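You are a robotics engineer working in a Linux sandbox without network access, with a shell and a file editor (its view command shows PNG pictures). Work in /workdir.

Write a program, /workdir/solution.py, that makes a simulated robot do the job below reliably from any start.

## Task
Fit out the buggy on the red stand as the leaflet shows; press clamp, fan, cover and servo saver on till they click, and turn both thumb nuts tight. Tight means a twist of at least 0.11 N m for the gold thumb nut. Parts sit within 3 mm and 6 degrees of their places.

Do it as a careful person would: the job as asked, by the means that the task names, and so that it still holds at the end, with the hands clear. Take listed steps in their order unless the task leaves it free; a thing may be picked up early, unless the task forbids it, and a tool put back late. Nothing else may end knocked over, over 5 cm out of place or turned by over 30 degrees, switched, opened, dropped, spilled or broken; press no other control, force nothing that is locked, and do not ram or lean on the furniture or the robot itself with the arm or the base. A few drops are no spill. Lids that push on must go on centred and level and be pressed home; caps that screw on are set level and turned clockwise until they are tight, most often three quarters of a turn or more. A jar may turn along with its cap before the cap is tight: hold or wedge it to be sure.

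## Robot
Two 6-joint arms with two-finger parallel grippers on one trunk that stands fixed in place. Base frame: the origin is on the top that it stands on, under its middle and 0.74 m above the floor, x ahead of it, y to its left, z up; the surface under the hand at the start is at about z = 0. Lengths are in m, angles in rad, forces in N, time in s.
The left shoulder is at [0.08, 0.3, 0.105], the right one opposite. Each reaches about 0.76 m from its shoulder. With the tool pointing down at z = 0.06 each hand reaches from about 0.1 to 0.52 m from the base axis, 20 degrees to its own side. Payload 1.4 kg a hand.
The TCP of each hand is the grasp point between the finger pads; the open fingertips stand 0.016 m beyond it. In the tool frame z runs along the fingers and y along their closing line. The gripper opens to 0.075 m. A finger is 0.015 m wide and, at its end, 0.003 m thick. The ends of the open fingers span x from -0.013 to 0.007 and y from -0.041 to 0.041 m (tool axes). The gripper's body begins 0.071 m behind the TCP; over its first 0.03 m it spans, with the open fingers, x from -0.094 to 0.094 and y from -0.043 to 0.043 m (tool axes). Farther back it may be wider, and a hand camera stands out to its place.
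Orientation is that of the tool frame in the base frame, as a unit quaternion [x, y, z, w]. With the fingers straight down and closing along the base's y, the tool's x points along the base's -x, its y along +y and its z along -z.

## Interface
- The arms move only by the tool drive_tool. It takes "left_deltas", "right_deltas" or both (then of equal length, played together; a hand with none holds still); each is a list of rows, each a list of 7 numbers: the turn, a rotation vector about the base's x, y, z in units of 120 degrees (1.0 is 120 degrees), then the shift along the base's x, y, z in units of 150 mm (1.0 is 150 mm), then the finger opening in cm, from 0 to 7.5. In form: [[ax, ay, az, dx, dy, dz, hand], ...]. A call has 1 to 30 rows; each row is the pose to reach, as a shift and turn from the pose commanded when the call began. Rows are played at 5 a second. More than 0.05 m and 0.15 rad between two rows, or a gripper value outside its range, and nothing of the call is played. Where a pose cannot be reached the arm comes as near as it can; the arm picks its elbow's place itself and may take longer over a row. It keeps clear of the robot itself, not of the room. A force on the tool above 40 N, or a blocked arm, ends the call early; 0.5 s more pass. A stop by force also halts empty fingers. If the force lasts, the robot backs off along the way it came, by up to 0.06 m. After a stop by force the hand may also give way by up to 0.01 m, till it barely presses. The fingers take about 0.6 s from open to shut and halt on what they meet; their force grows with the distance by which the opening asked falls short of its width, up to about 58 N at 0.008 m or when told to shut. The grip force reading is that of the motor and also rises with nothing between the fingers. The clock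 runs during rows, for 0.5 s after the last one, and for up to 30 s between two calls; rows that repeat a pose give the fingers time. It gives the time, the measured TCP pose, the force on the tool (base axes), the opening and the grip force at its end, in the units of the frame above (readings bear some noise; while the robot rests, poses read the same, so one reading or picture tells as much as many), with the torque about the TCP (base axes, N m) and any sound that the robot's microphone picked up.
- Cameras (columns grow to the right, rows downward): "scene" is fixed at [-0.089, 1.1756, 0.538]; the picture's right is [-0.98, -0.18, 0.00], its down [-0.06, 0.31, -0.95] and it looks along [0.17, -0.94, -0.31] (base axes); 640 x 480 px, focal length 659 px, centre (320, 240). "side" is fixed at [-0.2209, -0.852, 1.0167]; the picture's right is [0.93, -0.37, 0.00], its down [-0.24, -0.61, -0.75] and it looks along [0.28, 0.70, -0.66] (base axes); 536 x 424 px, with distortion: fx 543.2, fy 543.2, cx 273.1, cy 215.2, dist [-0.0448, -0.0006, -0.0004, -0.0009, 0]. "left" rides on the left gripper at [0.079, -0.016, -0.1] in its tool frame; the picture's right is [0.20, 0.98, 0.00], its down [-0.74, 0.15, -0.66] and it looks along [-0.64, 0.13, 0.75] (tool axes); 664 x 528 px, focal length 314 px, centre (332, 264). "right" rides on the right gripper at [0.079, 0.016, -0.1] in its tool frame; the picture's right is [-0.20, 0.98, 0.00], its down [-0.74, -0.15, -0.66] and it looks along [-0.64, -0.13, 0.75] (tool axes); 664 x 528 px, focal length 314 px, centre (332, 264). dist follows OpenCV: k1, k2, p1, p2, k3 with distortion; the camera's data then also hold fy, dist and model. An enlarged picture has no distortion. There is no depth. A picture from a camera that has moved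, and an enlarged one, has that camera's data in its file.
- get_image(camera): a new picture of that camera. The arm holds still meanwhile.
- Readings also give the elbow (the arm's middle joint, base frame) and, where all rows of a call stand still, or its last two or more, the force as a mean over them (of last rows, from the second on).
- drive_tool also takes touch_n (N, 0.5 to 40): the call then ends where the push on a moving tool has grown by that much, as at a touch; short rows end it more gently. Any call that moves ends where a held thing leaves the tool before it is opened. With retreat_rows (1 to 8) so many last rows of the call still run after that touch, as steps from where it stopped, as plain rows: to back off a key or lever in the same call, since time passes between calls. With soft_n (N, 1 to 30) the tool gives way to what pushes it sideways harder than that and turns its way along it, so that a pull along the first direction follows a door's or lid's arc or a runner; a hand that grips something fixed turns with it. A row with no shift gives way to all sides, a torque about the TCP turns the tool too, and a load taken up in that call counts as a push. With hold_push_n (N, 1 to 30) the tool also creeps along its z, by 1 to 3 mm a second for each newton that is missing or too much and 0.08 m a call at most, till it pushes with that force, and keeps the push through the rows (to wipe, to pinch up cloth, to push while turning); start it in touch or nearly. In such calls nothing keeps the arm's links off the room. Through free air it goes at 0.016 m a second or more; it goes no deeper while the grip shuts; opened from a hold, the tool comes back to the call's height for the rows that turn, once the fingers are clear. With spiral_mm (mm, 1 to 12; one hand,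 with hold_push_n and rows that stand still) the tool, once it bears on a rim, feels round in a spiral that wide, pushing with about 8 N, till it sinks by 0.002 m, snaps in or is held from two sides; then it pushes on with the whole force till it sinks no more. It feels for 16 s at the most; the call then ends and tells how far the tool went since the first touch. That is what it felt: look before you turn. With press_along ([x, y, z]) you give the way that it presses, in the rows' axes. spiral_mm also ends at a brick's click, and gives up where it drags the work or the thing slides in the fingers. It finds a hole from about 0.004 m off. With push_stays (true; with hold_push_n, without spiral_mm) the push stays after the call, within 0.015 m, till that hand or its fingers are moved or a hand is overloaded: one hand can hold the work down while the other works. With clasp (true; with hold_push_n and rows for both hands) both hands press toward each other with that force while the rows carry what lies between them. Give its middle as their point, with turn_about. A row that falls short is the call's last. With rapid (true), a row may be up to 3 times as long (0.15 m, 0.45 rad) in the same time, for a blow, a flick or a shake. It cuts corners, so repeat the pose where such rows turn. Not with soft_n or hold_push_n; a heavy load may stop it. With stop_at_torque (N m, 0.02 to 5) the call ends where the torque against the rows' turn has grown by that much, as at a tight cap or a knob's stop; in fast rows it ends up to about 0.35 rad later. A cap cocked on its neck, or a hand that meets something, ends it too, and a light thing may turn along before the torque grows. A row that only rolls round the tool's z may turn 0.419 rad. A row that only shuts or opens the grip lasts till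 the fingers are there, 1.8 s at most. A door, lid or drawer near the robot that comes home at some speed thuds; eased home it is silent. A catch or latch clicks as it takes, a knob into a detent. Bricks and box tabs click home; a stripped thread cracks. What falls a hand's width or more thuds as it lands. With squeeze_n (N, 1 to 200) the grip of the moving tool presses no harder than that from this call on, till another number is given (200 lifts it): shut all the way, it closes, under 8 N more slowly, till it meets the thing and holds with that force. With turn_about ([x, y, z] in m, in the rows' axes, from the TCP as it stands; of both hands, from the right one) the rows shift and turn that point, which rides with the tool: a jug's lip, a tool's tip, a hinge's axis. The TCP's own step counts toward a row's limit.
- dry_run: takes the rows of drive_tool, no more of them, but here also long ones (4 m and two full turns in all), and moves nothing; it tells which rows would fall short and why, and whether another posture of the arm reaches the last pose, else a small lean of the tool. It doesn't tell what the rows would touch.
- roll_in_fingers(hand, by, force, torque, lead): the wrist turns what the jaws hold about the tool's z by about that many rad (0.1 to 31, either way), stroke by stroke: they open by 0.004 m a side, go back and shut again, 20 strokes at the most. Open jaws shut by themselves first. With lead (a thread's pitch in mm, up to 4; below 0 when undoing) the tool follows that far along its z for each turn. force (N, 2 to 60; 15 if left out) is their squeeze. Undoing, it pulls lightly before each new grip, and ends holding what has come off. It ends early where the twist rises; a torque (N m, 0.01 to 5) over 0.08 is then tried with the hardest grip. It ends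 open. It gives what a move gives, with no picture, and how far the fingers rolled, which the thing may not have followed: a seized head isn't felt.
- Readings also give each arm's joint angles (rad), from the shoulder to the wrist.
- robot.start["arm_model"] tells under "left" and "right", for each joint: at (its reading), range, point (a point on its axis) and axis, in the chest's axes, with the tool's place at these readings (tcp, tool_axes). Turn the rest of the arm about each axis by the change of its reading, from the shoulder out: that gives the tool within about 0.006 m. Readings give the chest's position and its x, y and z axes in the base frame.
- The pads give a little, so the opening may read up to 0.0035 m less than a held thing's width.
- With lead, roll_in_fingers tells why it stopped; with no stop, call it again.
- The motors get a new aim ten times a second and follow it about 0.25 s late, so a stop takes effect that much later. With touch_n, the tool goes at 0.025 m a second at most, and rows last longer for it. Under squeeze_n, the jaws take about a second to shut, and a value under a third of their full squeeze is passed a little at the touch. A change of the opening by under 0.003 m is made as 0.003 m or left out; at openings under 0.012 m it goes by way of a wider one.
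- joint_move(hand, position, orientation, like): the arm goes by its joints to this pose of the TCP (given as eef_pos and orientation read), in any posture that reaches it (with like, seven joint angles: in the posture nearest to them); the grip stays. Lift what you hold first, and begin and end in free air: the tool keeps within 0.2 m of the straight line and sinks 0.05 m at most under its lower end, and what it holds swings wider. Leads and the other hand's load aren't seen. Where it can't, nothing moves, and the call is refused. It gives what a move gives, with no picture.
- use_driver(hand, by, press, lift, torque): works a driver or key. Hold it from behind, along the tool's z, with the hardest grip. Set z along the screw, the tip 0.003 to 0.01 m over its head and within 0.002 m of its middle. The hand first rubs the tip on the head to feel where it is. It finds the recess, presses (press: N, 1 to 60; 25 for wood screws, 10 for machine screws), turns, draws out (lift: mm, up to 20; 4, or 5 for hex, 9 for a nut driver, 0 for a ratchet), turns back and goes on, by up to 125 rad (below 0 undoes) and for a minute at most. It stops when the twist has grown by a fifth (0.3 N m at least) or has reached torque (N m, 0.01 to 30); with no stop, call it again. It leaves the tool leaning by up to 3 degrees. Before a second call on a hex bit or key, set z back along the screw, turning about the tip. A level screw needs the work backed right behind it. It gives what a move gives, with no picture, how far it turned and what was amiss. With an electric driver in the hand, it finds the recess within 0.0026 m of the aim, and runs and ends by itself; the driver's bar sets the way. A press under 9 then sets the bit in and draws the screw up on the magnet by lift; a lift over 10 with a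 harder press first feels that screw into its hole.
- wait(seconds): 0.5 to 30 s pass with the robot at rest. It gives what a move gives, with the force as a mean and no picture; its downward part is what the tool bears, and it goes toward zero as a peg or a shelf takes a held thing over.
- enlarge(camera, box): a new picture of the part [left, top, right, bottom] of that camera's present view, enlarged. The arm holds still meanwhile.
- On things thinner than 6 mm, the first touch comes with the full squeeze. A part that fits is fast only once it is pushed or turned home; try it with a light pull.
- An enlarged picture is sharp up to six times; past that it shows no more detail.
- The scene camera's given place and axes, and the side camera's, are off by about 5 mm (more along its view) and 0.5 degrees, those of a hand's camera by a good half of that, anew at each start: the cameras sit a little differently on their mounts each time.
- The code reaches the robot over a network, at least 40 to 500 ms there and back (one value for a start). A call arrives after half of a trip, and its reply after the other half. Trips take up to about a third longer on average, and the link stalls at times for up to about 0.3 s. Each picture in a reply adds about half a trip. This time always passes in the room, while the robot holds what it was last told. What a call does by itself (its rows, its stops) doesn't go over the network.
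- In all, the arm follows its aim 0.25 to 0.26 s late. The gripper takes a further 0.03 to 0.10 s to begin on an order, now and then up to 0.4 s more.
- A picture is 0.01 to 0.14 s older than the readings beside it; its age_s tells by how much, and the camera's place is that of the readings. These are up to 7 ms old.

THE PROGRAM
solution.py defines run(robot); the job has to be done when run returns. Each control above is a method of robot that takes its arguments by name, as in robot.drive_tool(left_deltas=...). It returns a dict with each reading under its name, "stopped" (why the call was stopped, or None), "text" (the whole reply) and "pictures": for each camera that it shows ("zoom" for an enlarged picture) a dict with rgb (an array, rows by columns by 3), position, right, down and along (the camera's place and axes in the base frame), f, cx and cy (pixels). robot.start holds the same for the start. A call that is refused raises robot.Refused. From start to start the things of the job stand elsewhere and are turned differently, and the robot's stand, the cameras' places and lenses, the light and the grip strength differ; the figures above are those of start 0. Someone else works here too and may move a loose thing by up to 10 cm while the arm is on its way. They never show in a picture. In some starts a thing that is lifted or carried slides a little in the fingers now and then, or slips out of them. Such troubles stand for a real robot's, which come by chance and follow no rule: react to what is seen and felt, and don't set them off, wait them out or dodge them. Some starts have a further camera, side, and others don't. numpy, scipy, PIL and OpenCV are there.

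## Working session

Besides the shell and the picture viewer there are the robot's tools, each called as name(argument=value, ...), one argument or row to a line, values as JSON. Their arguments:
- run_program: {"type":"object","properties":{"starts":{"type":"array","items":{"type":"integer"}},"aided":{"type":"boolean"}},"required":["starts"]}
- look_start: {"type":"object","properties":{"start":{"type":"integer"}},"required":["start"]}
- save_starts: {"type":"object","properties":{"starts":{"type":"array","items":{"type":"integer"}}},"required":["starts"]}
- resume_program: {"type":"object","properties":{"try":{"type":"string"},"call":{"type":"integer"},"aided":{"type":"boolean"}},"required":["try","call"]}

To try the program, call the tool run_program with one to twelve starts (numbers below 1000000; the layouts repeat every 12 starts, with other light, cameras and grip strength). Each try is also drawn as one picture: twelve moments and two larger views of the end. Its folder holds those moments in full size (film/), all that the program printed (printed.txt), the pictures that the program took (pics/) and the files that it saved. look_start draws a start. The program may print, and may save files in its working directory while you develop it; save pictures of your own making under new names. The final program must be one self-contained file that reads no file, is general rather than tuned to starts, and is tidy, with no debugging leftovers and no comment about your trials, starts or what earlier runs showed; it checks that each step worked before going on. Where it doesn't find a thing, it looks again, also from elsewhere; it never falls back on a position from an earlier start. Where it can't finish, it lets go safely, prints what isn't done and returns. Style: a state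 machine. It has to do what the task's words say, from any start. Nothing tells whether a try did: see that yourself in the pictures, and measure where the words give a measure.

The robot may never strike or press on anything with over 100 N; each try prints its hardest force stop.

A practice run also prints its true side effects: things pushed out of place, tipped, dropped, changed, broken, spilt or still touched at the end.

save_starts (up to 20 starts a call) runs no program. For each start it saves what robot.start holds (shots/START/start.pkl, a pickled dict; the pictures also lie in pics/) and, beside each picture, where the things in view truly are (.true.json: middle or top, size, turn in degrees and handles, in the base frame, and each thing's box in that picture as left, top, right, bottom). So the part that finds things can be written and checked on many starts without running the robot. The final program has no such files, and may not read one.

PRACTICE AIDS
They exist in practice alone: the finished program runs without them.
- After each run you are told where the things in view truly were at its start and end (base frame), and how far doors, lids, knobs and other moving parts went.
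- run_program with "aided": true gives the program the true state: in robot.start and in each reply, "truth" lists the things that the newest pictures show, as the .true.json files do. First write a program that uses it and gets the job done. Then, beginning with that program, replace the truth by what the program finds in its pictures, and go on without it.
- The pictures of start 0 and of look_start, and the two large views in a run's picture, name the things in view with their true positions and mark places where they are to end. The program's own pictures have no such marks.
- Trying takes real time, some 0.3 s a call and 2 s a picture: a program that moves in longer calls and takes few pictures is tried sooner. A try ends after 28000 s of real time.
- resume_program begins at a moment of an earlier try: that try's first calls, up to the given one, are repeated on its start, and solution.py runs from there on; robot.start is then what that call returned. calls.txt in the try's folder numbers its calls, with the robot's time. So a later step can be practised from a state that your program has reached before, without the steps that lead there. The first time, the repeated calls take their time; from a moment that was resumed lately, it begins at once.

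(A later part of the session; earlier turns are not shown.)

```bash
cd /workdir; cat src/s4_vision.py src/s5_planning.py
```

```text
from s2_shapes import *  # DEV

# ----------------------------------------------------------------------------------------------------------------------
# Pictures, and the fitting of shapes to the edges in them
# ----------------------------------------------------------------------------------------------------------------------
def features(rgb):
    """Log brightness and two hue values that change little with shade."""
    rgb = np.asarray(rgb, np.float32)
    level = rgb.mean(-1) + 16
    r, g, b = rgb[..., 0], rgb[..., 1], rgb[..., 2]
    return np.stack([np.log(level), (r - g) / level, ((r + g) / 2 - b) / level], -1)


COLOUR_FEATURES = features(list(COLOURS.values()))


class View:
    """One picture with its lens."""

    def __init__(self, picture, gain=(1, 1, 1)):
        self.rgb = cv2.GaussianBlur(np.asarray(picture['rgb'], np.float32), (0, 0), 0.8) * np.float32(gain)
        self.features = features(self.rgb)
        self.f, self.centre = picture['f'], np.array([picture['cx'], picture['cy']]) - 0.5
        self.size = np.array(self.rgb.shape[1::-1])

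    def project(self, points):
        return points[..., :2] / np.maximum(points[..., 2:], 1e-3) * self.f + self.centre

    def rays(self, pixels):
        return unit(np.concatenate([(pixels - self.centre) / self.f, np.ones_like(pixels[..., :1])], -1))

    def inside(self, pixels, margin=0):
        return np.all((pixels >= margin) & (pixels <= self.size - 1 - margin), -1)

    def sample(self, pixels, image=None):
        grid = np.float32(pixels).reshape(len(pixels), -1, 2)
        image = self.rgb if image is None else image
        values = cv2.remap(image, grid, None, cv2.INTER_LINEAR, borderMode=cv2.BORDER_REPLICATE)
        return values.reshape(pixels.shape[:-1] + image.shape[2:])


class Outline:
    """Points on the visible edges of a shape, with the change of colour that is expected across each."""

    def __init__(self, view, shape, where, others=(), count=500):
        self.view = view
        ends = shape.corners[shape.edges]
        facing = np.einsum('ijk,ik->ij', shape.normals, inv(where)[:3, 3] - ends[:, 0]) > 0
        seen = apply(where, ends)
        used = (facing[:, 0] != facing[:, 1]) | (facing.all(1) & shape.sharp)
        corners = view.project(seen)
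        used &= (seen[..., 2].max(1) > 0.02) & (corners.max(1) > 0).all(1) & (corners.min(1) < view.size).all(1)
        used = np.nonzero(used)[0]
        length = norm(seen[used, 1] - seen[used, 0]) * view.f / np.maximum(seen[used, :, 2].mean(1), 0.05)
        total = np.r_[0, np.cumsum(length)]
        spacing = max(2.5, min(total[-1] / (2.5 * count), 9.0))
        marks = np.arange(spacing / 2, total[-1], spacing)
        k = np.searchsorted(total, marks, 'right') - 1
        edge, t = used[k], ((marks - total[k]) / length[k])[:, None]
        points = seen[edge, 0] * (1 - t) + seen[edge, 1] * t
        pixels = view.project(points)
        keep = (points[:, 2] > 0.02) & view.inside(pixels, 4)
        edge, t, points, pixels = edge[keep], t[keep], points[keep], pixels[keep]
        along = unit(view.project(points + 1e-4 * unit(seen[edge, 1] - seen[edge, 0])) - pixels)
        across = along[:, ::-1] * (-1, 1)
        rays = view.rays(np.vstack([pixels + s * across for s in (-0.3, 0.3, -2.5, 2.5)]))
        hits = cast([(shape, where), *others], rays)
        distance, colour, normal, thing = [h.reshape((4, len(pixels)) + h.shape[1:]) for h in hits]
        depth = norm(points)
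        keep = (distance[:2].max(0) > depth - 0.0008) & (thing[:2] == 0).any(0) & ((thing[:2] == 0) | (distance[:2] > depth - 0.0012)).all(0)
        keep &= (colour != COLOUR_NAMES.index('any')).all(0) & (colour[0] == colour[2]) & (colour[1] == colour[3])
        self.contrast = COLOUR_FEATURES[colour[1]] - COLOUR_FEATURES[colour[0]]
        self.plain = colour[0] == colour[1]
        keep &= ~self.plain | ((normal[0] * normal[1]).sum(1) < 0.8) & (colour[0] != COLOUR_NAMES.index('black'))
        self.contrast, self.plain, self.colours = self.contrast[keep], self.plain[keep], colour[:2, keep].T
        self.edge, self.t = edge[keep], t[keep]
        self.points, self.pixels, self.across = apply(inv(where), points[keep]), pixels[keep], across[keep]
        self.spacing = spacing

    def candidates(self, reach, step):
        """The strength and the exact offset of each edge that the picture shows across each point, within reach steps."""
        offsets = np.arange(-reach - 3, reach + 4)[:, None, None] * step
        along = self.across[:, ::-1] * (1, -1)
        grid = np.swapaxes(self.pixels + offsets * self.across, 0, 1)
        rgb = sum(self.view.sample(grid + s * step * along[:, None]) for s in (-1.2, 0, 1.2)) / 3
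        profile = features(rgb)
        change = profile[:, 3:-1] - profile[:, 1:-3]
        expected = self.contrast * (0.6, 1.5, 1.5)
        signed = np.einsum('ijk,ik->ij', change * (1, 1.5, 1.5), unit(expected))
        value = np.where(self.plain[:, None], 0.5 * np.abs(change[..., 0]), np.maximum(signed, 0))
        value /= value + np.where(self.plain, 0.1, np.clip(0.12 * norm(expected), 0.04, 0.15))[:, None]
        here = value[:, 1:-1]
        strength = here * ((here >= value[:, :-2]) & (here > value[:, 2:]) & (here > 0.25))
        slope = rgb[:, 2:] - rgb[:, :-2]
        near = np.einsum('ijck,ijc->ijk', np.lib.stride_tricks.sliding_window_view(slope, 5, 1), slope[:, 2:-2])
        top = near[..., 1:4].argmax(-1)[..., None]
        before, peak, after = np.moveaxis(np.take_along_axis(near, top + np.arange(3), -1), -1, 0)
        fine = np.clip(0.5 * (before - after) / np.minimum(before - 2 * peak + after, -1e-6), -0.6, 0.6)
        return strength, (np.arange(-reach, reach + 1) + top[..., 0] - 1 + fine) * step

    def slopes(self, where):
        """How each point moves across its edge (px) with a small step of the shape in its own frame."""
        seen = apply(where, self.points)
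        push = np.c_[self.across, -(self.across * seen[:, :2]).sum(1) / seen[:, 2]] * self.view.f / seen[:, 2:]
        push = push @ where[:3, :3]
        return np.c_[push, np.cross(self.points, push)]

    def offsets(self, where):
        return ((self.view.project(apply(where, self.points)) - self.pixels) * self.across).sum(1)


class Fit:
    """The pose of a shape in a camera that best explains the edges in some pictures, given a guess and its spread."""

    def __init__(self, views, shape, guess, spread, others=(), reaches=(10, 5, 3), start=None, count=500):
        prior = np.diag(1 / np.square(spread)) if np.ndim(spread) == 1 else np.linalg.inv(spread)
        self.where = guess if start is None else start
        self.information, self.score, self.points, self.matches = np.zeros((6, 6)), 0.0, 0, []
        finest = max(v.f for v in views)
        for reach in reaches:
            found = []
            for view in views:
                outline = Outline(view, shape, self.where, others, count)
                if len(outline.points):
                    span = max(3.0, reach * view.f / finest)
                    step = max(1.0, span / 14)
                    found.append((outline, span, *outline.candidates(int(span / step) + 1, step)))
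            if not found:
                self.score = 0.0
                return
            for narrow in (0.6, 0.4, 0.25, 0.2):
                self.refine(found, narrow, guess, prior)

    def refine(self, found, narrow, guess, prior):
        information, pull, self.matches, good, total = np.zeros((6, 6)), np.zeros(6), [], 0.0, 0.0
        for outline, span, strength, offset in found:
            width = max(0.8, narrow * span)
            miss = offset - outline.offsets(self.where)[:, None]
            value = strength ** 2 * np.exp(-0.5 * (miss / width) ** 2)
            best = value.argmax(1)[:, None]
            weight, miss = np.take_along_axis(value, best, 1)[:, 0], np.take_along_axis(miss, best, 1)[:, 0]
            slopes = outline.slopes(self.where)
            share = weight * min(1.0, outline.spacing / 12) / (1.2 * width) ** 2
            information += slopes.T @ (slopes * share[:, None])
            pull += slopes.T @ (share * miss)
            counts = np.where(outline.plain, 0.2, 1.0) * outline.spacing / outline.view.f
            good += (counts * np.minimum(1, weight / 0.25)).sum()
            total += counts.sum()
            self.matches.append((outline, miss, weight))
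        step = np.linalg.solve(information + prior, pull - prior @ step_of(inv(guess) @ self.where))
        self.where = self.where @ nudge(step)
        self.information, self.score = information, good / total
        self.points = sum(len(outline.points) for outline, *_ in found)


def best_shift(view, shape, where, others=(), reach=40):
    """Turns a camera's guess of a shape's pose by the shift of its outline that meets the most edges."""
    outline = Outline(view, shape, where, others, 300)
    use = ~outline.plain
    if use.sum() < 12:
        return where, 0.0
    step = max(1.0, reach / 24)
    n = int(reach / step)
    shifts = np.stack(np.meshgrid(*[np.arange(-n, n + 1) * step] * 2), -1).reshape(-1, 2)
    smooth = cv2.GaussianBlur(view.features, (0, 0), 0.7 * step)
    slope = np.dstack([cv2.Sobel(smooth, cv2.CV_32F, 1, 0), cv2.Sobel(smooth, cv2.CV_32F, 0, 1)]) * step / 4
    at = np.rint(outline.pixels[use, None] + shifts).astype(int)
    inside = view.inside(at)
    at = np.clip(at, 0, view.size - 1)
    expected = unit(outline.contrast[use] * (0.6, 1.5, 1.5)) * (1, 1.5, 1.5)
    pattern = np.float32(np.hstack([expected * outline.across[use, :1], expected * outline.across[use, 1:]]))
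    value = np.einsum('ijk,ik->ij', slope[at[..., 1], at[..., 0]], pattern)
    score = (value / (np.abs(value) + 0.12) * inside).mean(0)
    middle = outline.pixels[use].mean(0)
    a, b = view.rays(np.array([middle, middle + shifts[score.argmax()]]))
    return pose(turn(np.cross(a, b))) @ where, score.max()
from s3_models import *  # DEV
from s4_vision import *  # DEV

# ----------------------------------------------------------------------------------------------------------------------
# Room for the arms
# ----------------------------------------------------------------------------------------------------------------------
def distance_to(things, points, reach=FIELD_REACH):
    """Distance of points from the nearest of some (shape, pose) pairs, up to reach."""
    flat_points = points.reshape(-1, 3)
    distance = np.full(len(flat_points), reach)
    low, high = flat_points.min(0) - reach, flat_points.max(0) + reach
    for shape, where in things:
        middle, half = apply(where, shape.middle), np.abs(where[:3, :3]) @ (shape.high - shape.low) / 2
        if (middle + half < low).any() or (middle - half > high).any():
            continue
        near = np.nonzero(np.abs(flat_points[:, 1] - middle[1]) < half[1] + reach)[0]
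        near = near[(np.abs(flat_points[near] - middle) < half + reach).all(1)]
        if len(near):
            distance[near] = np.minimum(distance[near], shape.distance(apply(inv(where), flat_points[near])))
    return distance.reshape(points.shape[:-1])


def placed(frames, spheres):
    """Spheres given in a frame, for each of a stack of such frames."""
    centres = apply(frames, spheres[:, :3])
    return np.concatenate([centres, np.broadcast_to(spheres[:, 3:], centres.shape[:-1] + (1,))], -1)


def sphere_gap(a, b):
    """The least gap between two sets of spheres, for each of a stack."""
    squares = ((a[..., :3] ** 2).sum(-1)[..., :, None] + (b[..., :3] ** 2).sum(-1)[..., None, :]
               - 2 * a[..., :3] @ np.swapaxes(b[..., :3], -1, -2))
    return (np.sqrt(np.maximum(squares, 0)) - a[..., :, None, 3] - b[..., None, :, 3]).min((-1, -2))


def finger_cloud(gap):
    one = FINGER_POINTS + Y * gap / 2
    return np.vstack([one, one * (1, -1, 1)])


def finger_spheres(gap):
    rows = [((0, 2, 12), (0, 6, -14), 9), ((-14, 4, -2), (-24, 6, -14), 9), ((-4, 10, -28), (-34, 10, -28), 15),
            ((-6, 14, -54), (-80, 14, -60), 20)]
    one = np.vstack([beads(*row) for row in rows]) + (0, gap / 2, 0, 0)
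    return np.vstack([one, one * (1, -1, 1, 1)])


def arm_spheres(hand, frames, gap):
    """Spheres round the links, the palm and the fingers."""
    links = [placed(frames[k], spheres) for k, spheres in LINK_SPHERES]
    return links + [placed(frames[6], palm_spheres(hand)), placed(frames[6], finger_spheres(gap))]


class Space:
    """Tells how much room an arm has in given postures, with its fingers and what they hold."""

    def __init__(self, arm, things, other, gap, load=None):
        self.arm, self.things, self.other, self.gap = arm, things, other, gap
        self.load = None if load is None else np.c_[load, np.zeros(len(load))]

    def room(self, spheres):
        distance = distance_to(self.things, spheres[..., :3])
        distance[distance > 0.99 * FIELD_REACH] = 1
        return (np.minimum(distance, spheres[..., 2]) - spheres[..., 3]).min(-1)

    def body(self, q):
        """Room round the arm up to the palm; the links are known less well and count as thicker."""
        frames = self.arm.frames(q)
        upper, fore, wrist, neck, palm, fingers = arm_spheres(self.arm.hand, frames, self.gap)
        ahead = ((frames[4] - frames[0])[..., :3, 3] * frames[0][..., :3, 0]).sum(-1)
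        links, outer = np.concatenate([fore, wrist, neck], -2), np.concatenate([palm, fingers], -2)
        column = np.array([[*apply(self.arm.base, arm_base(self.arm.hand) - Z * drop), 0.048] for drop in (0, 0.035)])
        own = np.concatenate([upper, np.broadcast_to(column, upper.shape[:-2] + column.shape)], -2)
        gaps = [self.room(palm), self.room(links) - 0.006, self.room(upper[..., 2:, :]) - 0.006,
                sphere_gap(np.concatenate([neck, outer], -2), own) - 0.004, sphere_gap(outer, fore) - 0.004,
                sphere_gap(np.concatenate([upper, links, outer], -2), self.other) - 0.02, ahead - 0.03]
        return np.min(gaps, 0)

    def fingers(self, tools, gap=None, things=None):
        """Room round the fingers themselves, the table left aside."""
        cloud = finger_cloud(self.gap if gap is None else gap)
        return distance_to(self.things if things is None else things, apply(tools, cloud), 0.02).min(-1)

    def all(self, q):
        """Room for travelling."""
        tools = self.arm.tool(q)
        room = np.minimum(self.body(q), self.room(placed(tools, finger_spheres(self.gap))) + 0.003)
        if self.load is not None:
            load = placed(tools, self.load)
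            links = np.concatenate(arm_spheres(self.arm.hand, self.arm.frames(q), 0)[:2], -2)
            room = np.min([room, self.room(load), sphere_gap(load, self.other) - 0.01, sphere_gap(load, links)], 0)
        return room

    def clear_way(self, a, b, ends, margin):
        """Whether the straight way between two postures is free; near the ends of the trip less room will do."""
        q = np.linspace(a, b, int(joint_span(b - a) / 0.012) + 2)
        need = np.min([np.minimum(margin, room - 0.001 + 0.2 * joint_span(q - end)) for end, room in ends], 0)
        return all((self.all(q[k::4]) >= need[k::4]).all() for k in (2, 0, 1, 3) if len(q) > k)

    def route(self, start, goal, margin=0.022):
        """Postures that lead from start to goal, found by growing a tree from each; None if there is no way."""
        ends = list(zip((start, goal), self.all(np.array([start, goal]))))
        if self.clear_way(start, goal, ends, margin):
            return [start, goal]
        random = np.random.default_rng(0)
        trees = [[[start]], [[goal]]]
        for count in range(900):
            grown, other = trees[count % 2], trees[1 - count % 2]
            centre = (start, goal)[count % 2] if count % 3 else start + random.random() * (goal - start)
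            aim = centre + (0, -0.25, -0.1, 0, 0, 0) + random.normal(size=6) * random.uniform(0.05, 0.3 + count / 600)
            aim = np.clip(aim, LOWER + 0.02, UPPER - 0.02)
            branch = min(grown, key=lambda path: joint_span(path[-1] - aim))
            if self.all(aim[None])[0] < margin or not self.clear_way(branch[-1], aim, ends, margin):
                continue
            grown.append(branch + [aim])
            for path in sorted(other, key=lambda path: joint_span(path[-1] - aim))[:2]:
                if self.clear_way(aim, path[-1], ends, margin):
                    way = grown[-1] + path[::-1]
                    return self.shortened(way[::-1] if count % 2 else way, ends, margin)
        return None

    def shortened(self, way, ends, margin):
        short = [way[0]]
        while len(way) > 1:
            k = next(k for k in range(len(way) - 1, 0, -1) if k == 1 or self.clear_way(way[0], way[k], ends, margin))
            way = way[k:]
            short.append(way[0])
        return short


def joint_span(change):
    """About how far the hand travels for a change of the joints."""
    return norm(change * (0.45, 0.45, 0.35, 0.27, 0.18, 0.12))
```

```bash
cd /workdir; cat src/s6_arm.py
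```

```text
from s5_planning import *  # DEV

# ----------------------------------------------------------------------------------------------------------------------
# An arm: its true kinematics, learnt from pictures of the buggy, its motion and its camera
# ----------------------------------------------------------------------------------------------------------------------
OPEN = 0.075
LINK_WEIGHTS = ((1, 12.2, (0, 0, 0.132)), (2, 8.3, (-0.054, 0, 0.122)), (3, 4.5, (0, 0, 0.055)), (4, 3.4, (0, 0, 0)),
                (5, 5.4, (0.005, 0, 0.07)))
JOINT_LAG = np.array([0.004, 0.014, 0.007, 0.007, 0.010, 0.005])
JOINT_STIFFNESS = np.array([80, 80, 80, 10, 10, 10])
JOINT_LEVERS = np.array([0.35, 0.35, 0.3, 0.25, 0.18, 0.06])
JOINT_PLAY = np.array([0.002, 0.002, 0.002, 0.003, 0.003, 0.004])
ERROR_SPREAD = np.r_[0.025, 0.025, 0.01, 0.006, 0.008, 0.02,        # the arm's foot: shift and turn
                     0.001, 0.012, 0.012, 0.06, 0.06, 0.06,         # the joints' zeros
                     0.001, 0.002, 0.003, 0.008, 0.008, 0.005,      # the joints' give, rad per N m
                     0.0015, 0.0015, 0.0015, 0.005, 0.005, 0.001]   # the hand on the wrist: shift and turn


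class Trouble(Exception):
    """A step did not go as it should."""


class Link:
    """The connection to the robot, with its latest readings."""

    def __init__(self, robot):
        self.robot, self.state = robot, robot.start

    def call(self, name, **arguments):
        try:
            reply = getattr(self.robot, name)(**arguments)
        except self.robot.Refused as refusal:
            raise Trouble(f'{name} was refused: {refusal}') from None
        if 'left_eef_pos' in reply:
            self.state = reply
        return reply


def camera_of(picture):
    return pose(squared_up(np.array([picture[k] for k in ('right', 'down', 'along')]).T), picture['position'])


def gravity_torques(frames):
    moment, weight, torques = 0, 0, []
    for k, mass, centre in reversed(LINK_WEIGHTS):
        moment, weight = moment + mass * apply(frames[k], centre), weight + mass
        lever, axis = moment - weight * frames[k][..., :3, 3], frames[k][..., :3, JOINT_AXES[k]]
        torques.append(lever[..., 0] * axis[..., 1] - lever[..., 1] * axis[..., 0])
    return np.stack([0 * torques[0]] + torques[::-1], -1)


class Sight:
    """Pictures taken from one posture, and where the camera then stood."""

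    def __init__(self, arm, views, q):
        self.arm, self.views, self.q, self.gap = arm, views, q, arm.gap
        self.camera = arm.tool(q) @ arm.mount
        self.located = False

    @property
    def tool(self):
        return self.camera @ inv(self.arm.mount)

    @property
    def hand(self):
        return hand_shape(round(self.gap / MM)), inv(self.arm.mount)

    def seen(self, things):
        """(shape, pose) pairs as the camera has them, and the hand."""
        return [(shape, inv(self.camera) @ where) for shape, where in things] + [self.hand]


class Arm:
    def __init__(self, link, hand):
        self.link, self.hand = link, hand
        self.origin, self.errors = np.eye(4), np.zeros(len(ERROR_SPREAD))
        self.covariance, self.fixes = np.diag(ERROR_SPREAD ** 2), []
        self.mount, self.gain = camera_mount(hand), np.ones(3)
        self.stated_mount = inv(forward(hand, self.q)) @ camera_of(link.state['pictures'][hand])
        self.commanded, self.grip, self.sag = self.q, OPEN, np.zeros(6)

    def reading(self, name):
        return np.array(self.link.state[f'{self.hand}_{name}'], float)

    @property
    def q(self):
        """The joint readings, refined by the finer reading of the tool's place."""
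        a, s = self.reading('joint angles'), -SIDE[self.hand]
        q = np.array([s * a[0], a[1], a[3], a[4], s * (a[5] - np.pi / 2), s * a[6]])
        slopes = jacobian(self.hand, q)[:3]
        miss = self.reading('eef_pos') - forward(self.hand, q)[:3, 3]
        return q + slopes.T @ np.linalg.solve(slopes @ slopes.T + 0.02 * np.eye(3), miss)

    @property
    def gap(self):
        return float(self.reading('opening'))

    @property
    def base(self):
        return self.origin @ nudge(self.errors[:6])

    # Kinematics

    def bend(self, q, errors):
        """How far the true joint angles lie from their readings."""
        return errors[6:12] + errors[12:18] * gravity_torques(link_frames(self.hand, q + errors[6:12]))

    def frames(self, q, errors=None):
        errors = self.errors if errors is None else errors
        base = self.origin @ nudge(errors[:6])
        frames = [base @ frame for frame in link_frames(self.hand, q + self.bend(q, errors))]
        return frames[:-1] + [frames[-1] @ nudge(errors[18:])]

    def tool(self, q=None):
        return self.frames(self.q if q is None else q)[-1]

    def solve(self, tools):
        """The joint readings at which the tool truly has these poses, and their distance from the limits."""
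        true, margin = inverse(self.hand, inv(self.base) @ tools @ inv(nudge(self.errors[18:])))
        q = true - self.errors[6:12]
        for _ in range(2):
            q = true - self.bend(q, self.errors)
        return q, np.minimum(margin, np.minimum(q - LOWER, UPPER - q).min(-1))

    def misses(self, q, buggy, errors):
        """By what step the buggy, seen at these poses in the camera, lies off the world's origin."""
        return step_of(self.frames(q, errors)[-1] @ self.mount @ buggy)

    def slopes(self, q, buggy):
        here = self.misses(q, buggy, self.errors)
        steps = np.eye(len(self.errors)) * 1e-5
        return here, np.stack([(self.misses(q, buggy, self.errors + step) - here) / 1e-5 for step in steps], -1)

    @staticmethod
    def scatter(slopes):
        """The covariance that the play in the joints leaves."""
        play = slopes[..., 6:12] * JOINT_PLAY
        return play @ np.swapaxes(play, -1, -2) + np.diag(np.square([0.0003] * 3 + [0.001] * 3))

    def doubt(self, sight):
        """The covariance of the world's pose in a sight."""
        slopes = self.slopes(sight.q, inv(sight.camera))[1]
        return slopes @ self.covariance @ slopes.T + self.scatter(slopes)

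    def learn(self, q, fit):
        """Adds one sighting of the buggy and fits the arm's errors to all of them."""
        self.fixes.append((q, fit.where, fit.information))
        postures, seen, information = map(np.array, zip(*self.fixes))
        for _ in range(3):
            miss, slopes = self.slopes(postures, seen)
            weight = np.linalg.solve(np.eye(6) + information @ self.scatter(slopes), information)
            if len(self.fixes) > 4:
                weight /= 1 + np.einsum('ni,nij,nj->n', miss, weight, miss)[:, None, None] / 40
            weighted = np.swapaxes(slopes, 1, 2) @ weight
            self.covariance = np.linalg.inv((weighted @ slopes).sum(0) + np.diag(ERROR_SPREAD ** -2.0))
            self.errors -= self.covariance @ (np.einsum('nij,nj->i', weighted, miss) + self.errors / ERROR_SPREAD ** 2)

    # Motion

    def rows(self, commands, grip=None):
        """Plays joint commands, one to a row, and returns the replies' text."""
        self.grip = self.grip if grip is None else grip
        commands, text = np.clip(commands, LOWER, UPPER), ''
        for first in range(0, len(commands), 30):
            start, tools = forward(self.hand, self.commanded), forward(self.hand, commands[first:first + 30])
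            turns = turn_of(tools[:, :3, :3] @ start[:3, :3].T) / (120 * DEG)
            shifts = (tools[:, :3, 3] - start[:3, 3]) / 0.15
            rows = np.c_[turns, shifts, np.full(len(tools), np.clip(self.grip, 0, OPEN) * 100)]
            reply = self.link.call('drive_tool', **{f'{self.hand}_deltas': rows.tolist()})
            self.commanded, text = commands[first + len(tools) - 1], text + reply['text']
            if reply['stopped']:
                self.relax()
                raise Trouble(f'the {self.hand} arm stopped: {reply["stopped"]}')
        return text

    def relax(self):
        """Commands the posture that the arm is in, which takes all force off it."""
        self.commanded = self.q
        tool = forward(self.hand, self.commanded)
        self.link.call('joint_move', hand=self.hand, position=tool[:3, 3].tolist(),
                       orientation=Rotation.from_matrix(tool[:3, :3]).as_quat().tolist(),
                       like=self.reading('joint angles').tolist())

    def play(self, commands, grip=None):
        """Plays commands with as many rows between them as a row's limits ask for."""
        rows = [self.commanded]
        for q in np.clip(commands, LOWER, UPPER):
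            for count in itertools.count(1):
                way = np.linspace(rows[-1], q, count + 1)
                tools = forward(self.hand, way)
                distance, angle = apart(tools[:-1], tools[1:])
                if distance.max() < 0.045 and angle.max() < 0.14:
                    break
            rows += list(way[1:])
        return self.rows(rows[1:], grip)

    def follow(self, way, grip=None):
        """Moves through postures, leading each joint by as much as its friction makes it trail."""
        lead, commands = np.clip(self.commanded - self.q - self.sag, -JOINT_LAG, JOINT_LAG), []
        for a, b in zip([self.q, *way], way):
            lead = np.clip(lead + 4 * (b - a), -JOINT_LAG, JOINT_LAG)
            commands.append(b + 0.9 * lead + self.sag)
        return self.play(commands, grip)

    def glide(self, tools, step=0.012, grip=None):
        """Moves the tool on straight lines through some poses, by `step` a row."""
        way = []
        for a, b in zip([self.tool(), *tools], tools):
            distance, angle = apart(a, b)
            way += list(between(a, b, np.linspace(0, 1, int(max(distance, 0.15 * angle) / step) + 2)[1:]))
        return self.follow(self.solve(np.array(way))[0], grip)

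    def settle(self, tool, tolerance, tries=3):
        """Works the joints through their friction till the tool has a pose; its height may be twice as far off."""
        goal = self.solve(tool)[0]
        for _ in range(tries):
            q, here = self.q, self.tool()
            if norm((here - tool)[:3, 3] * (1, 1, 0.5)) < tolerance and apart(here, tool)[1] < 15 * tolerance:
                return
            sign, off = np.sign(goal - q), np.abs(goal - q) * JOINT_LEVERS > 0.0003
            first = np.where(off, q + self.sag + 0.6 * sign * JOINT_LAG, self.commanded)
            last = np.where(off, goal + self.sag + 0.85 * sign * JOINT_LAG, self.commanded)
            self.play(np.linspace(first, last, 3))
            moved = (self.q - q) * sign > 0.001
            self.sag = self.sag + off * np.where(moved, 0.4 * (goal - self.q), 0.0015 * sign)

    def bearing(self, tool, force, point):
        """The command with which the tool, held in a pose, bears on a point with a force."""
        q = self.solve(tool)[0]
        wrench = np.r_[force, np.cross(point - tool[:3, 3], force)]
        return q + self.sag + wrench @ jacobian(self.hand, q + self.errors[6:12]) / JOINT_STIFFNESS

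    def set_grip(self, gap):
        return self.rows([self.commanded] * 2, gap)

    # Pictures

    def picture(self, box=None):
        if box is None:
            return self.link.call('get_image', camera=self.hand)['pictures'][self.hand]
        return self.link.call('enlarge', camera=self.hand, box=[float(v) for v in box])['pictures']['zoom']

    def look(self, boxes=(None,)):
        pictures = [self.picture(box) for box in boxes]
        q = inverse(self.hand, camera_of(pictures[0]) @ inv(self.stated_mount))[0]
        return Sight(self, [View(picture, self.gain) for picture in pictures], q)


LENS = np.array([332, 264, 313.8])


def box_round(points, least=2.0, most=5.0):
    """The box of a hand camera's picture that shows points given in the camera's frame, enlarged within bounds."""
    pixels = points[:, :2] / np.maximum(points[:, 2:], 0.02) * LENS[2] + LENS[:2]
    low, high = pixels.min(0), pixels.max(0)
    half = LENS[:2] / np.clip((2 * LENS[:2] / (high - low + 1)).min(), least, most)
    middle = np.clip((low + high) / 2, half, 2 * LENS[:2] - half)
    return [*(middle - half), *(middle + half)]


def cameras_facing(target, distances, elevations, azimuths, pixel=(332, 115)):
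    """Camera poses, in every spin, that show the target at a given pixel."""
    distance, elevation, azimuth, spin = [
        a.ravel() for a in np.meshgrid(distances, elevations, azimuths, np.arange(24) * 15 * DEG)]
    ray = unit(np.r_[pixel - LENS[:2], LENS[2]])
    to_axis = turn(unit(np.cross(ray, Z)) * np.arccos(ray[2]))
    aim = rot(2, azimuth) @ rot(1, -np.pi / 2 - elevation)
    return pose(aim @ rot(2, spin) @ to_axis, target - distance[:, None] * aim[:, :, 2])
```

```bash
cd /workdir; cat src/s7_grasps.py; cat dev/g1.py dev/f1.py
```

```text
from s6_arm import *  # DEV

# ----------------------------------------------------------------------------------------------------------------------
# What is known of the bench, and the choice of grasps
# ----------------------------------------------------------------------------------------------------------------------
TIP = np.array([0.0005, 0, FINGERTIP])
PARKED = {hand: np.array([0.9 * SIDE[hand], -0.3, 1.2, 1.3, 0, 0]) for hand in HANDS}


class Part:
    def __init__(self, kind, where):
        self.kind, self.where, self.seat = kind, where, None

    @property
    def thing(self):
        return self.kind.shape, self.where

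    @property
    def middle(self):
        return apply(self.where, self.kind.shape.middle)


class Bench:
    """The arms and all things round them, in the buggy's frame."""

    def __init__(self, arms):
        self.arms, self.parts, self.clutter = arms, [], []

    def things(self, without=None):
        fixed = [(BUGGY, np.eye(4)), (FURNITURE, np.eye(4)), (MAST, self.arms['left'].base)]
        fixed += [(ARM_FOOT, arm.base @ pose(p=arm_base(hand) * (1, 1, 0))) for hand, arm in self.arms.items()]
        return fixed + self.clutter + [part.thing for part in self.parts if part is not without]

    def other(self, arm):
        return next(other for other in self.arms.values() if other is not arm)

    def space(self, arm, gap=OPEN, without=None, load=None):
        other = self.other(arm)
        spheres = np.vstack(arm_spheres(other.hand, other.frames(other.q), OPEN))
        return Space(arm, self.things(without), spheres, gap, load)

    def planned_space(self, arm, without):
        """The room that an arm will have once the other one is parked."""
        other = self.other(arm)
        spheres = np.vstack(arm_spheres(other.hand, other.frames(PARKED[other.hand]), OPEN))
        return Space(arm, self.things(without), spheres, OPEN)


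@functools.cache
def skin(kind):
    """Points all over a part."""
    points = np.vstack([kind.shape.surface(6 * MM)[0], kind.shape.corners])
    return points[np.unique(np.rint(points / (4 * MM)), axis=0, return_index=True)[1]]


@functools.cache
def grasps(kind):
    """All ways to hold a kind of part, its symmetry aside: the tool's poses in its frame, the widths and the costs."""
    most = 138 if len(kind.rests) > 1 else 48
    tilts = np.arange(-most, most + 1, 6) * DEG
    found = []
    for axis, width, places in kind.grips:
        for (rank, place), spin in itertools.product(enumerate(places), (0, np.pi) if kind.turns == 1 else (0,)):
            r = rot(2, np.pi / 2 * (1 - axis) + spin) @ DOWN @ rot(1, tilts)
            cost = 0.25 * (rank > 0) + (norm(place[:2]) / 0.02) ** 2
            found += [(tool, width, cost) for tool in pose(r, place - r @ TIP)]
    if kind is MOTOR:
        rolls = [pose(p=0.018 * Z) @ pose(rot(0, angle * DEG)) @ pose(p=-0.018 * Z) for angle in (-32, -16, 16, 32)]
        found += [(roll @ tool, width, cost + 0.5) for roll in rolls for tool, width, cost in found[::2]]
    return tuple(map(np.array, zip(*found)))


def shortage(room, enough):
    """A cost that begins where the room is less than enough and grows as it runs out."""
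    return np.where(room > 0, 6 * np.maximum(1 - room / enough, 0) ** 2, np.inf)


def posture_costs(arm, tools):
    """The postures for tool poses, and how awkward they are."""
    q, margin = arm.solve(tools)
    lean = np.arccos(np.clip(-tools[..., 2, 2], -1, 1))
    return q, shortage(margin - 0.02, 0.12) + np.where(lean < 75 * DEG, (lean / 0.5) ** 2, np.inf)


def hold_costs(space, tools, widths, seated=False):
    """How hard it is to have the hand in these poses, and by how much each finger can then open."""
    q, costs = posture_costs(space.arm, tools)
    plays, enough = np.zeros(len(tools)), 0.002 if seated else 0.005
    for width in np.unique(widths):
        use = np.nonzero(np.isfinite(costs) & (widths == width))[0]
        if len(use):
            space.gap = min(OPEN, width + 0.012)
            costs[use] += shortage(space.body(q[use]) - 0.002, 0.012)
            costs[use] += shortage(apply(tools[use], finger_cloud(width))[..., 2].min(-1) - 0.0003, 0.002)
            use = use[np.isfinite(costs[use])]
        if len(use):
            shut, narrow, wide = [space.fingers(tools[use], width + 2 * play) for play in (0, 0.003, 0.007)]
            options = [shortage(np.minimum(shut, narrow) - 0.0005, enough) + 0.7,
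                       shortage(np.min([shut, narrow, wide], 0) - 0.0005, enough)]
            costs[use] += np.min(options, 0)
            plays[use] = np.where(options[0] < options[1], 0.003, 0.007)
    return costs, plays


def along(offsets, spacing=0.004):
    """Points on the way from the origin through some others."""
    ends = [np.zeros(3), *offsets]
    return np.vstack([np.linspace(a, b, int(norm(b - a) / spacing) + 2)[1:] for a, b in zip(ends, ends[1:])])


def ways_out(tool, loaded):
    """Ways on which the hand may leave a pose, as offsets from it, the plainest first."""
    back = -tool[:3, 2]
    level = unit(np.cross(tool[:3, 1], Z))
    level = level if level @ back >= 0 else -level
    for height in (0.045, 0.03, 0.07):
        yield [Z * height]
        if back[2] < 0.99:
            yield [back * height]
    for length in (0.02, 0.04, 0.06, 0.09, 0.13):
        for angle in (0, 25, -25, 50, -50, 75, -75, 110, -110, 180) if loaded else (0, 180):
            slide = rot(2, angle * DEG) @ level * length + Z * 0.003
            yield [Z * 0.003, slide, slide + Z * 0.035]


def way_out(space, tool, gap, load=None, part=None):
    """The best way between a pose and free air, and its cost. The open fingers have to pass the part."""
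    space.gap, space.load = gap, None if load is None else np.c_[load, np.zeros(len(load))]
    best = np.inf, None
    for rank, offsets in enumerate(ways_out(tool, load is not None)):
        if 0.04 * rank >= best[0]:
            break
        tools = pose(tool[:3, :3], tool[:3, 3] + along(offsets))
        q, margin = space.arm.solve(tools)
        if margin.min() < 0.02:
            continue
        cost = 0.04 * rank + shortage(space.all(q[-1:])[0] - 0.006, 0.012)
        rooms = (lambda: space.fingers(tools[1:]).min(),
                 lambda: space.body(q).min() / 2,
                 lambda: distance_to(space.things, apply(tools[1:], load), 0.02).min() + 0.001 if part is None
                 else space.fingers(tools, things=[part]).min() + 0.003)
        for room in rooms:
            if cost < best[0]:
                cost += shortage(room(), 0.005)
        if cost < best[0]:
            best = cost, offsets
    space.load = None
    return best


class Hold:
    """A grasp of a part at one place, with the opening of the fingers and the ways of the open and the loaded hand."""

    def __init__(self, space, kind, index, where, seated=False):
        self.arm, self.index, self.where = space.arm, index, where
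        self.grasp, self.width, cost = [values[index] for values in grasps(kind)]
        self.tool = shifted(where @ self.grasp, Z * 0.0015 * seated)
        (room_cost,), (play,) = hold_costs(space, self.tool[None], self.width[None], seated)
        self.gap, self.cost = min(OPEN, self.width + 2 * play), (cost + room_cost) * (1.5 if seated else 1)
        if np.isfinite(self.cost):
            cost, self.open_way = way_out(space, self.tool, self.gap, part=(kind.shape, where))
            self.cost += cost
        if np.isfinite(self.cost):
            lift = Z * (kind.entry + 0.003) * seated
            cost, way = way_out(space, shifted(self.tool, lift), self.width, apply(inv(self.grasp), skin(kind)))
            self.cost, self.loaded_way = self.cost + cost, way and [lift + offset for offset in way]


def rough_costs(space, kind, places, seated=False):
    """The cost of each grasp (columns) at each place (rows), the ways in and out aside."""
    tools, widths, costs = grasps(kind)
    tools = shifted(places[:, None] @ tools, Z * 0.0015 * seated).reshape(-1, 4, 4)
    room_costs = hold_costs(space, tools, np.tile(widths, len(places)), seated)[0].reshape(len(places), -1)
    return (room_costs + costs) * (1.5 if seated else 1)


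def cheapest(rough, exact, tries=8):
    """Works out the choices with the least rough costs till none can be better; `exact` gives a cost and a result."""
    best = np.inf, None
    for count, index in enumerate(np.argsort(rough)[:4 * tries]):
        if rough[index] >= best[0] - 0.3 or count >= tries and best[1] is not None:
            break
        best = min(best, exact(index), key=lambda choice: choice[0])
    return best


class Options:
    """An arm's grasps of a part at one place, rated roughly; they are worked out in full on demand."""

    def __init__(self, space, kind, where, seated=False):
        self.space, self.kind, self.seated, self.holds = space, kind, seated, {}
        self.places = where @ kind.alike
        self.table = rough_costs(space, kind, self.places, seated)
        self.costs = self.table.min(0)

    def work_out(self, index, row):
        return Hold(self.space, self.kind, index, self.places[row], self.seated)

    def hold(self, index):
        """The cost of a grasp, and the grasp."""
        def exact(row):
            hold = self.work_out(index, row)
            return hold.cost, hold

        if index not in self.holds:
            self.holds[index] = cheapest(self.table[:, index], exact, 1)
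        return self.holds[index]


# ----------------------------------------------------------------------------------------------------------------------
# Moves: straight to the goal, or by way of a free place on the table for another grasp or the other arm
# ----------------------------------------------------------------------------------------------------------------------
STAGING_COST, WORST_HOLD = 2.0, 6.0


def openness_costs(bench, points, without):
    """How hard it is to get at things that lie at these points of the table."""
    room = distance_to(bench.things(without), points[:, None] * (1, 1, 0) + Z * [[0.012], [0.045], [0.09]]).min(1)
    room = np.minimum(room, np.minimum(points[:, :2] - TABLE[0], TABLE[1] - points[:, :2]).min(1))
    reach = np.array([norm((points - apply(arm.base, arm_base(hand)))[:, :2]) for hand, arm in bench.arms.items()])
    far = (np.maximum(np.maximum(0.22 - reach, reach - 0.44), 0) / 0.05) ** 2
    return shortage(room - 0.012, 0.06) + far.min(0)


def free_places(bench, part):
    """Poses on the open table in which a part may be put down, and their costs."""
    x, y = np.meshgrid(np.arange(-0.27, 0.22, 0.025), np.arange(-0.33, 0.3, 0.025))
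    points = np.c_[x.ravel(), y.ravel(), 0 * x.ravel()]
    costs = openness_costs(bench, points, part) + norm(points - part.middle)
    chosen = []
    for k in np.argsort(costs)[:np.count_nonzero(costs < 3)]:
        if all(norm(points[k] - points[j]) > 0.04 for j in chosen):
            chosen.append(k)
    yaws = np.arange(18) * 20 * DEG
    places = flat(points[chosen, :1], points[chosen, 1:2], 0, yaws)[:, :, None] @ part.kind.rests
    costs = np.broadcast_to(costs[chosen, None, None], places.shape[:3]).ravel()
    places = places.reshape(-1, 4, 4)
    room = distance_to(bench.things(part), apply(places, skin(part.kind)[::9])).min(-1)
    return places, costs + shortage(room - 0.01, 0.02)


def reach_costs(arm, tools):
    """A quick guess at how awkward tool poses are."""
    local = inv(arm.base) @ tools
    margin = inverse(arm.hand, local)[1]
    near = norm((local[..., :3, 3] - arm_base(arm.hand))[..., :2]) - 0.12
    return shortage(margin - 0.03, 0.15) + shortage(near, 0.1) + (np.arccos(np.clip(-tools[..., 2, 2], -1, 1)) / 0.5) ** 2


def best_holds(options, count):
    """Some of the cheapest grasps, worked out in full."""
    found = []
    for index in np.argsort(options.costs)[:4 * count]:
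        if options.costs[index] < WORST_HOLD and len(found) < count and options.hold(index)[1]:
            found.append(options.hold(index)[1])
    return found


def staged_move(bench, part, picks, goals):
    """The best move to a free place, rated with the move that can follow it."""
    kind, tools = part.kind, grasps(part.kind)[0]
    firsts = [(pick.space, hold) for pick in picks for hold in best_holds(pick, 4 * len(kind.rests))]
    lasts = [(goal.space, hold) for goal in goals for hold in best_holds(goal, 4 * len(kind.rests))]
    if not firsts or not lasts:
        return np.inf, None
    places, place_costs = free_places(bench, part)
    alike = kind.alike[::max(1, kind.turns // 4)]
    drops = np.array([hold.cost + reach_costs(space.arm, places @ hold.grasp) for space, hold in firsts])
    lifts = np.array([hold.cost + reach_costs(space.arm, places[:, None] @ alike @ tools[hold.index]).min(1)
                      for space, hold in lasts])
    rough = place_costs + drops.min(0) + np.minimum(lifts.min(0), 12)
    short = np.argsort(rough)[:min(150, np.isfinite(rough).sum())]
    for costs, holds, variants in ((drops, firsts, alike[:1]), (lifts, lasts, alike)):
        for row, (space, hold) in zip(costs, holds):
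            poses = (places[short, None] @ variants @ hold.grasp).reshape(-1, 4, 4)
            room_costs = hold_costs(space, poses, np.full(len(poses), hold.width))[0].reshape(len(short), len(variants))
            row[short] = hold.cost + room_costs.min(1)
    after = place_costs[short] + np.minimum(lifts[:, short].min(0), 12) + STAGING_COST

    def exact(k):
        space, first = firsts[drops[:, short[k]].argmin()]
        drop = Hold(space, kind, first.index, places[short[k]])
        return first.cost + drop.cost + after[k], (first, drop)

    return cheapest(after + drops[:, short].min(0), exact, 4)


def direct_move(pick, goal):
    def exact(index):
        (pick_cost, first), (goal_cost, last) = pick.hold(index), goal.hold(index)
        return pick_cost + goal_cost, (first, last)

    return cheapest(pick.costs + goal.costs, exact)


def next_move(bench, part, picks, goals):
    """The holds for taking a part up and for putting it down, and whether that is at a goal; None if there are none."""
    cost, move = min([direct_move(*pair) for pair in zip(picks, goals)], key=lambda choice: choice[0])
    if cost > min(p.costs.min() for p in picks) + min(g.costs.min() for g in goals) + STAGING_COST:
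        staged_cost, staged = staged_move(bench, part, picks, goals)
        if staged_cost < cost:
            return *staged, False
    return move and (*move, True)


# ----------------------------------------------------------------------------------------------------------------------
# Raking: a part that the fingers cannot get at is pushed into the open with the edge or the end of the strap
# ----------------------------------------------------------------------------------------------------------------------
RAKE_HEIGHT = 0.003


def strokes(bench, part, strap):
    """Poses of the strap at the start of a push, its shifts, and the costs."""
    obstacles = [thing for thing in bench.things(part) if thing[0] is not STRAP.shape]
    points, rake = apply(part.where, skin(part.kind)), skin(STRAP)[::3]
    low, middle, found = points[points[:, 2] < points[:, 2].min() + 0.012], part.middle * (1, 1, 0), []
    ways = [(yaw, at, cost) for yaw, side in ((0, 1), (np.pi, -1)) for end in (1,)
            for at, cost in (((0.01 * side, 0.049), 0), ((0.01 * side, 0.064), 0.4), ((0.01 * side, 0.077), 1.5))]
    ways.append((-np.pi / 2, (0, 0.089), 1.0))
    for heading in np.arange(24) * 15 * DEG:
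        way = rot(2, heading) @ X
        behind = middle + way * (((low - middle) @ way).min() - 0.006)
        rolls = 4 * (way @ part.where[:3, 1]) ** 2 if part.kind is MOTOR else 0
        for length in (0.035, 0.06, 0.09):
            moved = way * (length - 0.006)
            path = points[::3] + np.linspace(0, 1, 6)[1:, None, None] * moved
            cost = rolls + 1.5 * openness_costs(bench, (middle + moved)[None], part)[0] + 3 * length
            if cost > 12 or distance_to(obstacles, path, 0.02).min() < 0.0005:
                continue
            for yaw, at, way_cost in ways:
                start = flat(*behind[:2], RAKE_HEIGHT, heading + yaw) @ flat(-at[0], -at[1])
                swept = apply(start, rake) + np.linspace(0, length, 6)[:, None, None] * way
                overlap = 1 if part.kind is NUT else part.kind.shape.radius / 0.025
                found.append((start, way * length,
                              cost + way_cost * overlap + shortage(distance_to(obstacles, swept, 0.02).min() - 0.002, 0.008)))
    return sorted((stroke for stroke in found if np.isfinite(stroke[2])), key=lambda stroke: stroke[2])


class Sweep:
    """A grasp of the strap for one stroke, with the loaded hand's ways to its start and from its end."""

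    def __init__(self, space, index, where, shift, cost, pushed):
        self.arm, self.index, self.where, self.shift = space.arm, index, where, shift
        self.grasp, self.width = grasps(STRAP)[0][index], grasps(STRAP)[1][index]
        self.tool, load, things = where @ self.grasp, apply(inv(self.grasp), skin(STRAP)), space.things
        self.back = shift - unit(shift) * 0.01
        space.things = things + [pushed.thing]
        in_cost, self.loaded_way = way_out(space, self.tool, self.width, load)
        space.things = things + [(pushed.kind.shape, shifted(pushed.where, shift - unit(shift) * 0.006))]
        out_cost, self.way_back = way_out(space, shifted(self.tool, self.back), self.width, load)
        space.things = things
        self.cost = cost + in_cost + out_cost


class Sweeps(Options):
    """An arm's grasps of the strap for pushing a part."""

    def __init__(self, space, pushed, choices):
        space.things = [thing for thing in space.things if thing[1] is not pushed.where]
        self.space, self.pushed, self.holds = space, pushed, {}
        self.choices = [(start @ variant, shift, cost) for start, shift, cost in choices for variant in STRAP.alike]
        starts, shifts, costs = map(np.array, zip(*self.choices))
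        tools, widths, grasp_costs = grasps(STRAP)
        self.table = costs[:, None] + 0.3 * grasp_costs + np.where(np.arange(len(tools)) % 17 % 2, np.inf, 0)
        worst = np.zeros_like(self.table)
        for share in (0, 1, 0.5, 0.25, 0.75):
            row, column = np.nonzero(np.isfinite(self.table + worst))
            if len(row):
                poses = shifted(starts[row], share * shifts[row]) @ tools[column]
                worst[row, column] = np.maximum(worst[row, column], hold_costs(space, poses, widths[column])[0])
        self.table += worst
        self.costs = self.table.min(0)

    def work_out(self, index, row):
        return Sweep(self.space, index, *self.choices[row][:2], self.table[row, index], self.pushed)
from x import *
from s7_grasps import *
import json
class Fake:
    def __init__(s,st): s.start=st
def truth_of(i):
    T={}
    for f in glob.glob(f'/workdir/shots/{i}/pics/*.true.json'):
        for t in json.load(open(f))['things']:
            if 'size' in t: T[t['name'],tuple(t['centre'])]=t
    return list(T.values())
def bench_of(i):
    st=pickle.load(open(f'/workdir/shots/{i}/start.pkl','rb'));L=Link(Fake(st));A={h:Arm(L,h) for h in HANDS}
    for a in A.values(): a.origin=inv(BB(i))
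    b=Bench(A);b.parts=[Part(k,w) for k,w in true_parts(truth_of(i),i)];b.parts.sort(key=lambda p:KIT.index(p.kind));return b
def opts(b,p,where,seated=False): return [Options(b.planned_space(a,p),p.kind,where,seated) for a in b.arms.values()]
def lean(h): return round(np.degrees(np.arccos(min(1,-h.tool[2,2]))))
def bring(b,p,goals):
    s=''
    for n in range(4):
        m=next_move(b,p,opts(b,p,p.where),goals())
        if m is None: return s+' NO MOVE',None
        s+=f' [{m[0].arm.hand[0]} {m[0].cost:.1f}/{lean(m[0])} > {m[1].cost:.1f}/{lean(m[1])}'+(']' if m[2] else f' at {(m[1].where[:2,3]*1000).round()}]')
        if m[2]: return s,m[1]
        p.where=m[1].where
    return s+' LOOP',None
def graspable(b,p): return min(cheapest(o.costs,o.hold)[0] for o in opts(b,p,p.where))
if __name__=='__main__':
  for i in eval(sys.argv[1]):
    b=bench_of(i);nuts=0;print('layout',i);strap=next(p for p in b.parts if p.kind is STRAP)
    for p in b.parts:
        t=time.time();seat=p.kind.seats[nuts if p.kind is NUT else 0];nuts+=p.kind is NUT;s=''
        for q in [p] if p.kind is not STRAP else [q for q in b.parts if q.kind is NUT]:
          for n in range(3):
            if graspable(b,q)<WORST_HOLD: break
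            ch=strokes(b,q,strap)[:90]
            if not ch: s+=' NO STROKE';break
            r,h=bring(b,strap,lambda:[Sweeps(b.planned_space(a,strap),q,ch) for a in b.arms.values()]);s+=f' RAKE {q.kind.name} {(q.middle[:2]*1000).round()}'+r
            if h is None: break
            q.where=shifted(q.where,h.shift-unit(h.shift)*.006);s+=f' to {(q.middle[:2]*1000).round()}'
        r,h=bring(b,p,lambda:opts(b,p,seat,True))
        print(f'  {p.kind.name[:8]:8s}',s+r,f'{time.time()-t:.0f}s',flush=True)
        if p.kind is not NUT or 1: p.where=seat
from t2 import *
BC={0:(.27,.054),1:(.32,.304),2:(.27,.054),3:(.32,.054),4:(.27,.054),5:(.32,.204),6:(.32,.104),7:(.32,.304),8:(.32,.104),9:(.27,.054),10:(.27,.054),11:(.27,.054)}
def BB(i): return flat(BC[i%12][0],BC[i%12][1]-.009)
def undist(p):
    if p.get('dist') is None: return p
    K=np.array([[p['f'],0,p['cx']-.5],[0,p['fy'],p['cy']-.5],[0,0,1]]);q=dict(p);q['rgb']=cv2.undistort(p['rgb'],K,p['dist']);return q
def wire(im,p,solids,M,s,col=(0,255,0)):
    sh=Shape(solids);v=View(p);W=inv(camT(p))@M
    for (a,b),sharp,n in zip(sh.edges,sh.sharp,sh.normals):
        f=n@(inv(W)[:3,3]-sh.corners[a])>0
        if not sharp and f[0]==f[1]: continue
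        P=apply(W,sh.corners[[a,b]])
        if P[:,2].min()<.05: continue
        u=((v.project(P)+.5)*s).astype(int);cv2.line(im,tuple(map(int,u[0])),tuple(map(int,u[1])),col,1)
FURN=[prism('any',[(220,0),(345,265),(420,0)],1,-190,210),block('any',(146,266),(-463,-343),(0,76)),block('any',(-110,100),(-480,-335),(0,30)),block('any',(-400,420),(-900,350),(-1,0))]
ROB=[disc('any',2,95,0,35,(-10,0)),rod('any',(-10,0,50),(-200,0,550),36)]+mirrored([block('any',(24,96),(200,400),(0,4)),disc('any',2,76,0,140,(60,300))],1)
if __name__=='__main__':
    exec(sys.argv[1]);ims=[]
    for i,c in L:
        p=undist(load(f'shots/{i}/pics/000_{c}.png'));s=960/p['rgb'].shape[1];im=bright(p['rgb'],s)
        wire(im,p,FURN,BB(i),s);wire(im,p,ROB,np.eye(4),s,(0,0,255))
        st=pickle.load(open(f'shots/{i}/start.pkl','rb'))
        for h in HANDS:
            F=link_frames(h,readq(st,h));u=(View(p).project(apply(inv(camT(p)),np.array([f[:3,3] for f in F])))*s).astype(np.int32);cv2.polylines(im,[u],False,(255,0,255),1)
        ims.append(im)
    mont(ims,'pics/a.png',2,960)
```

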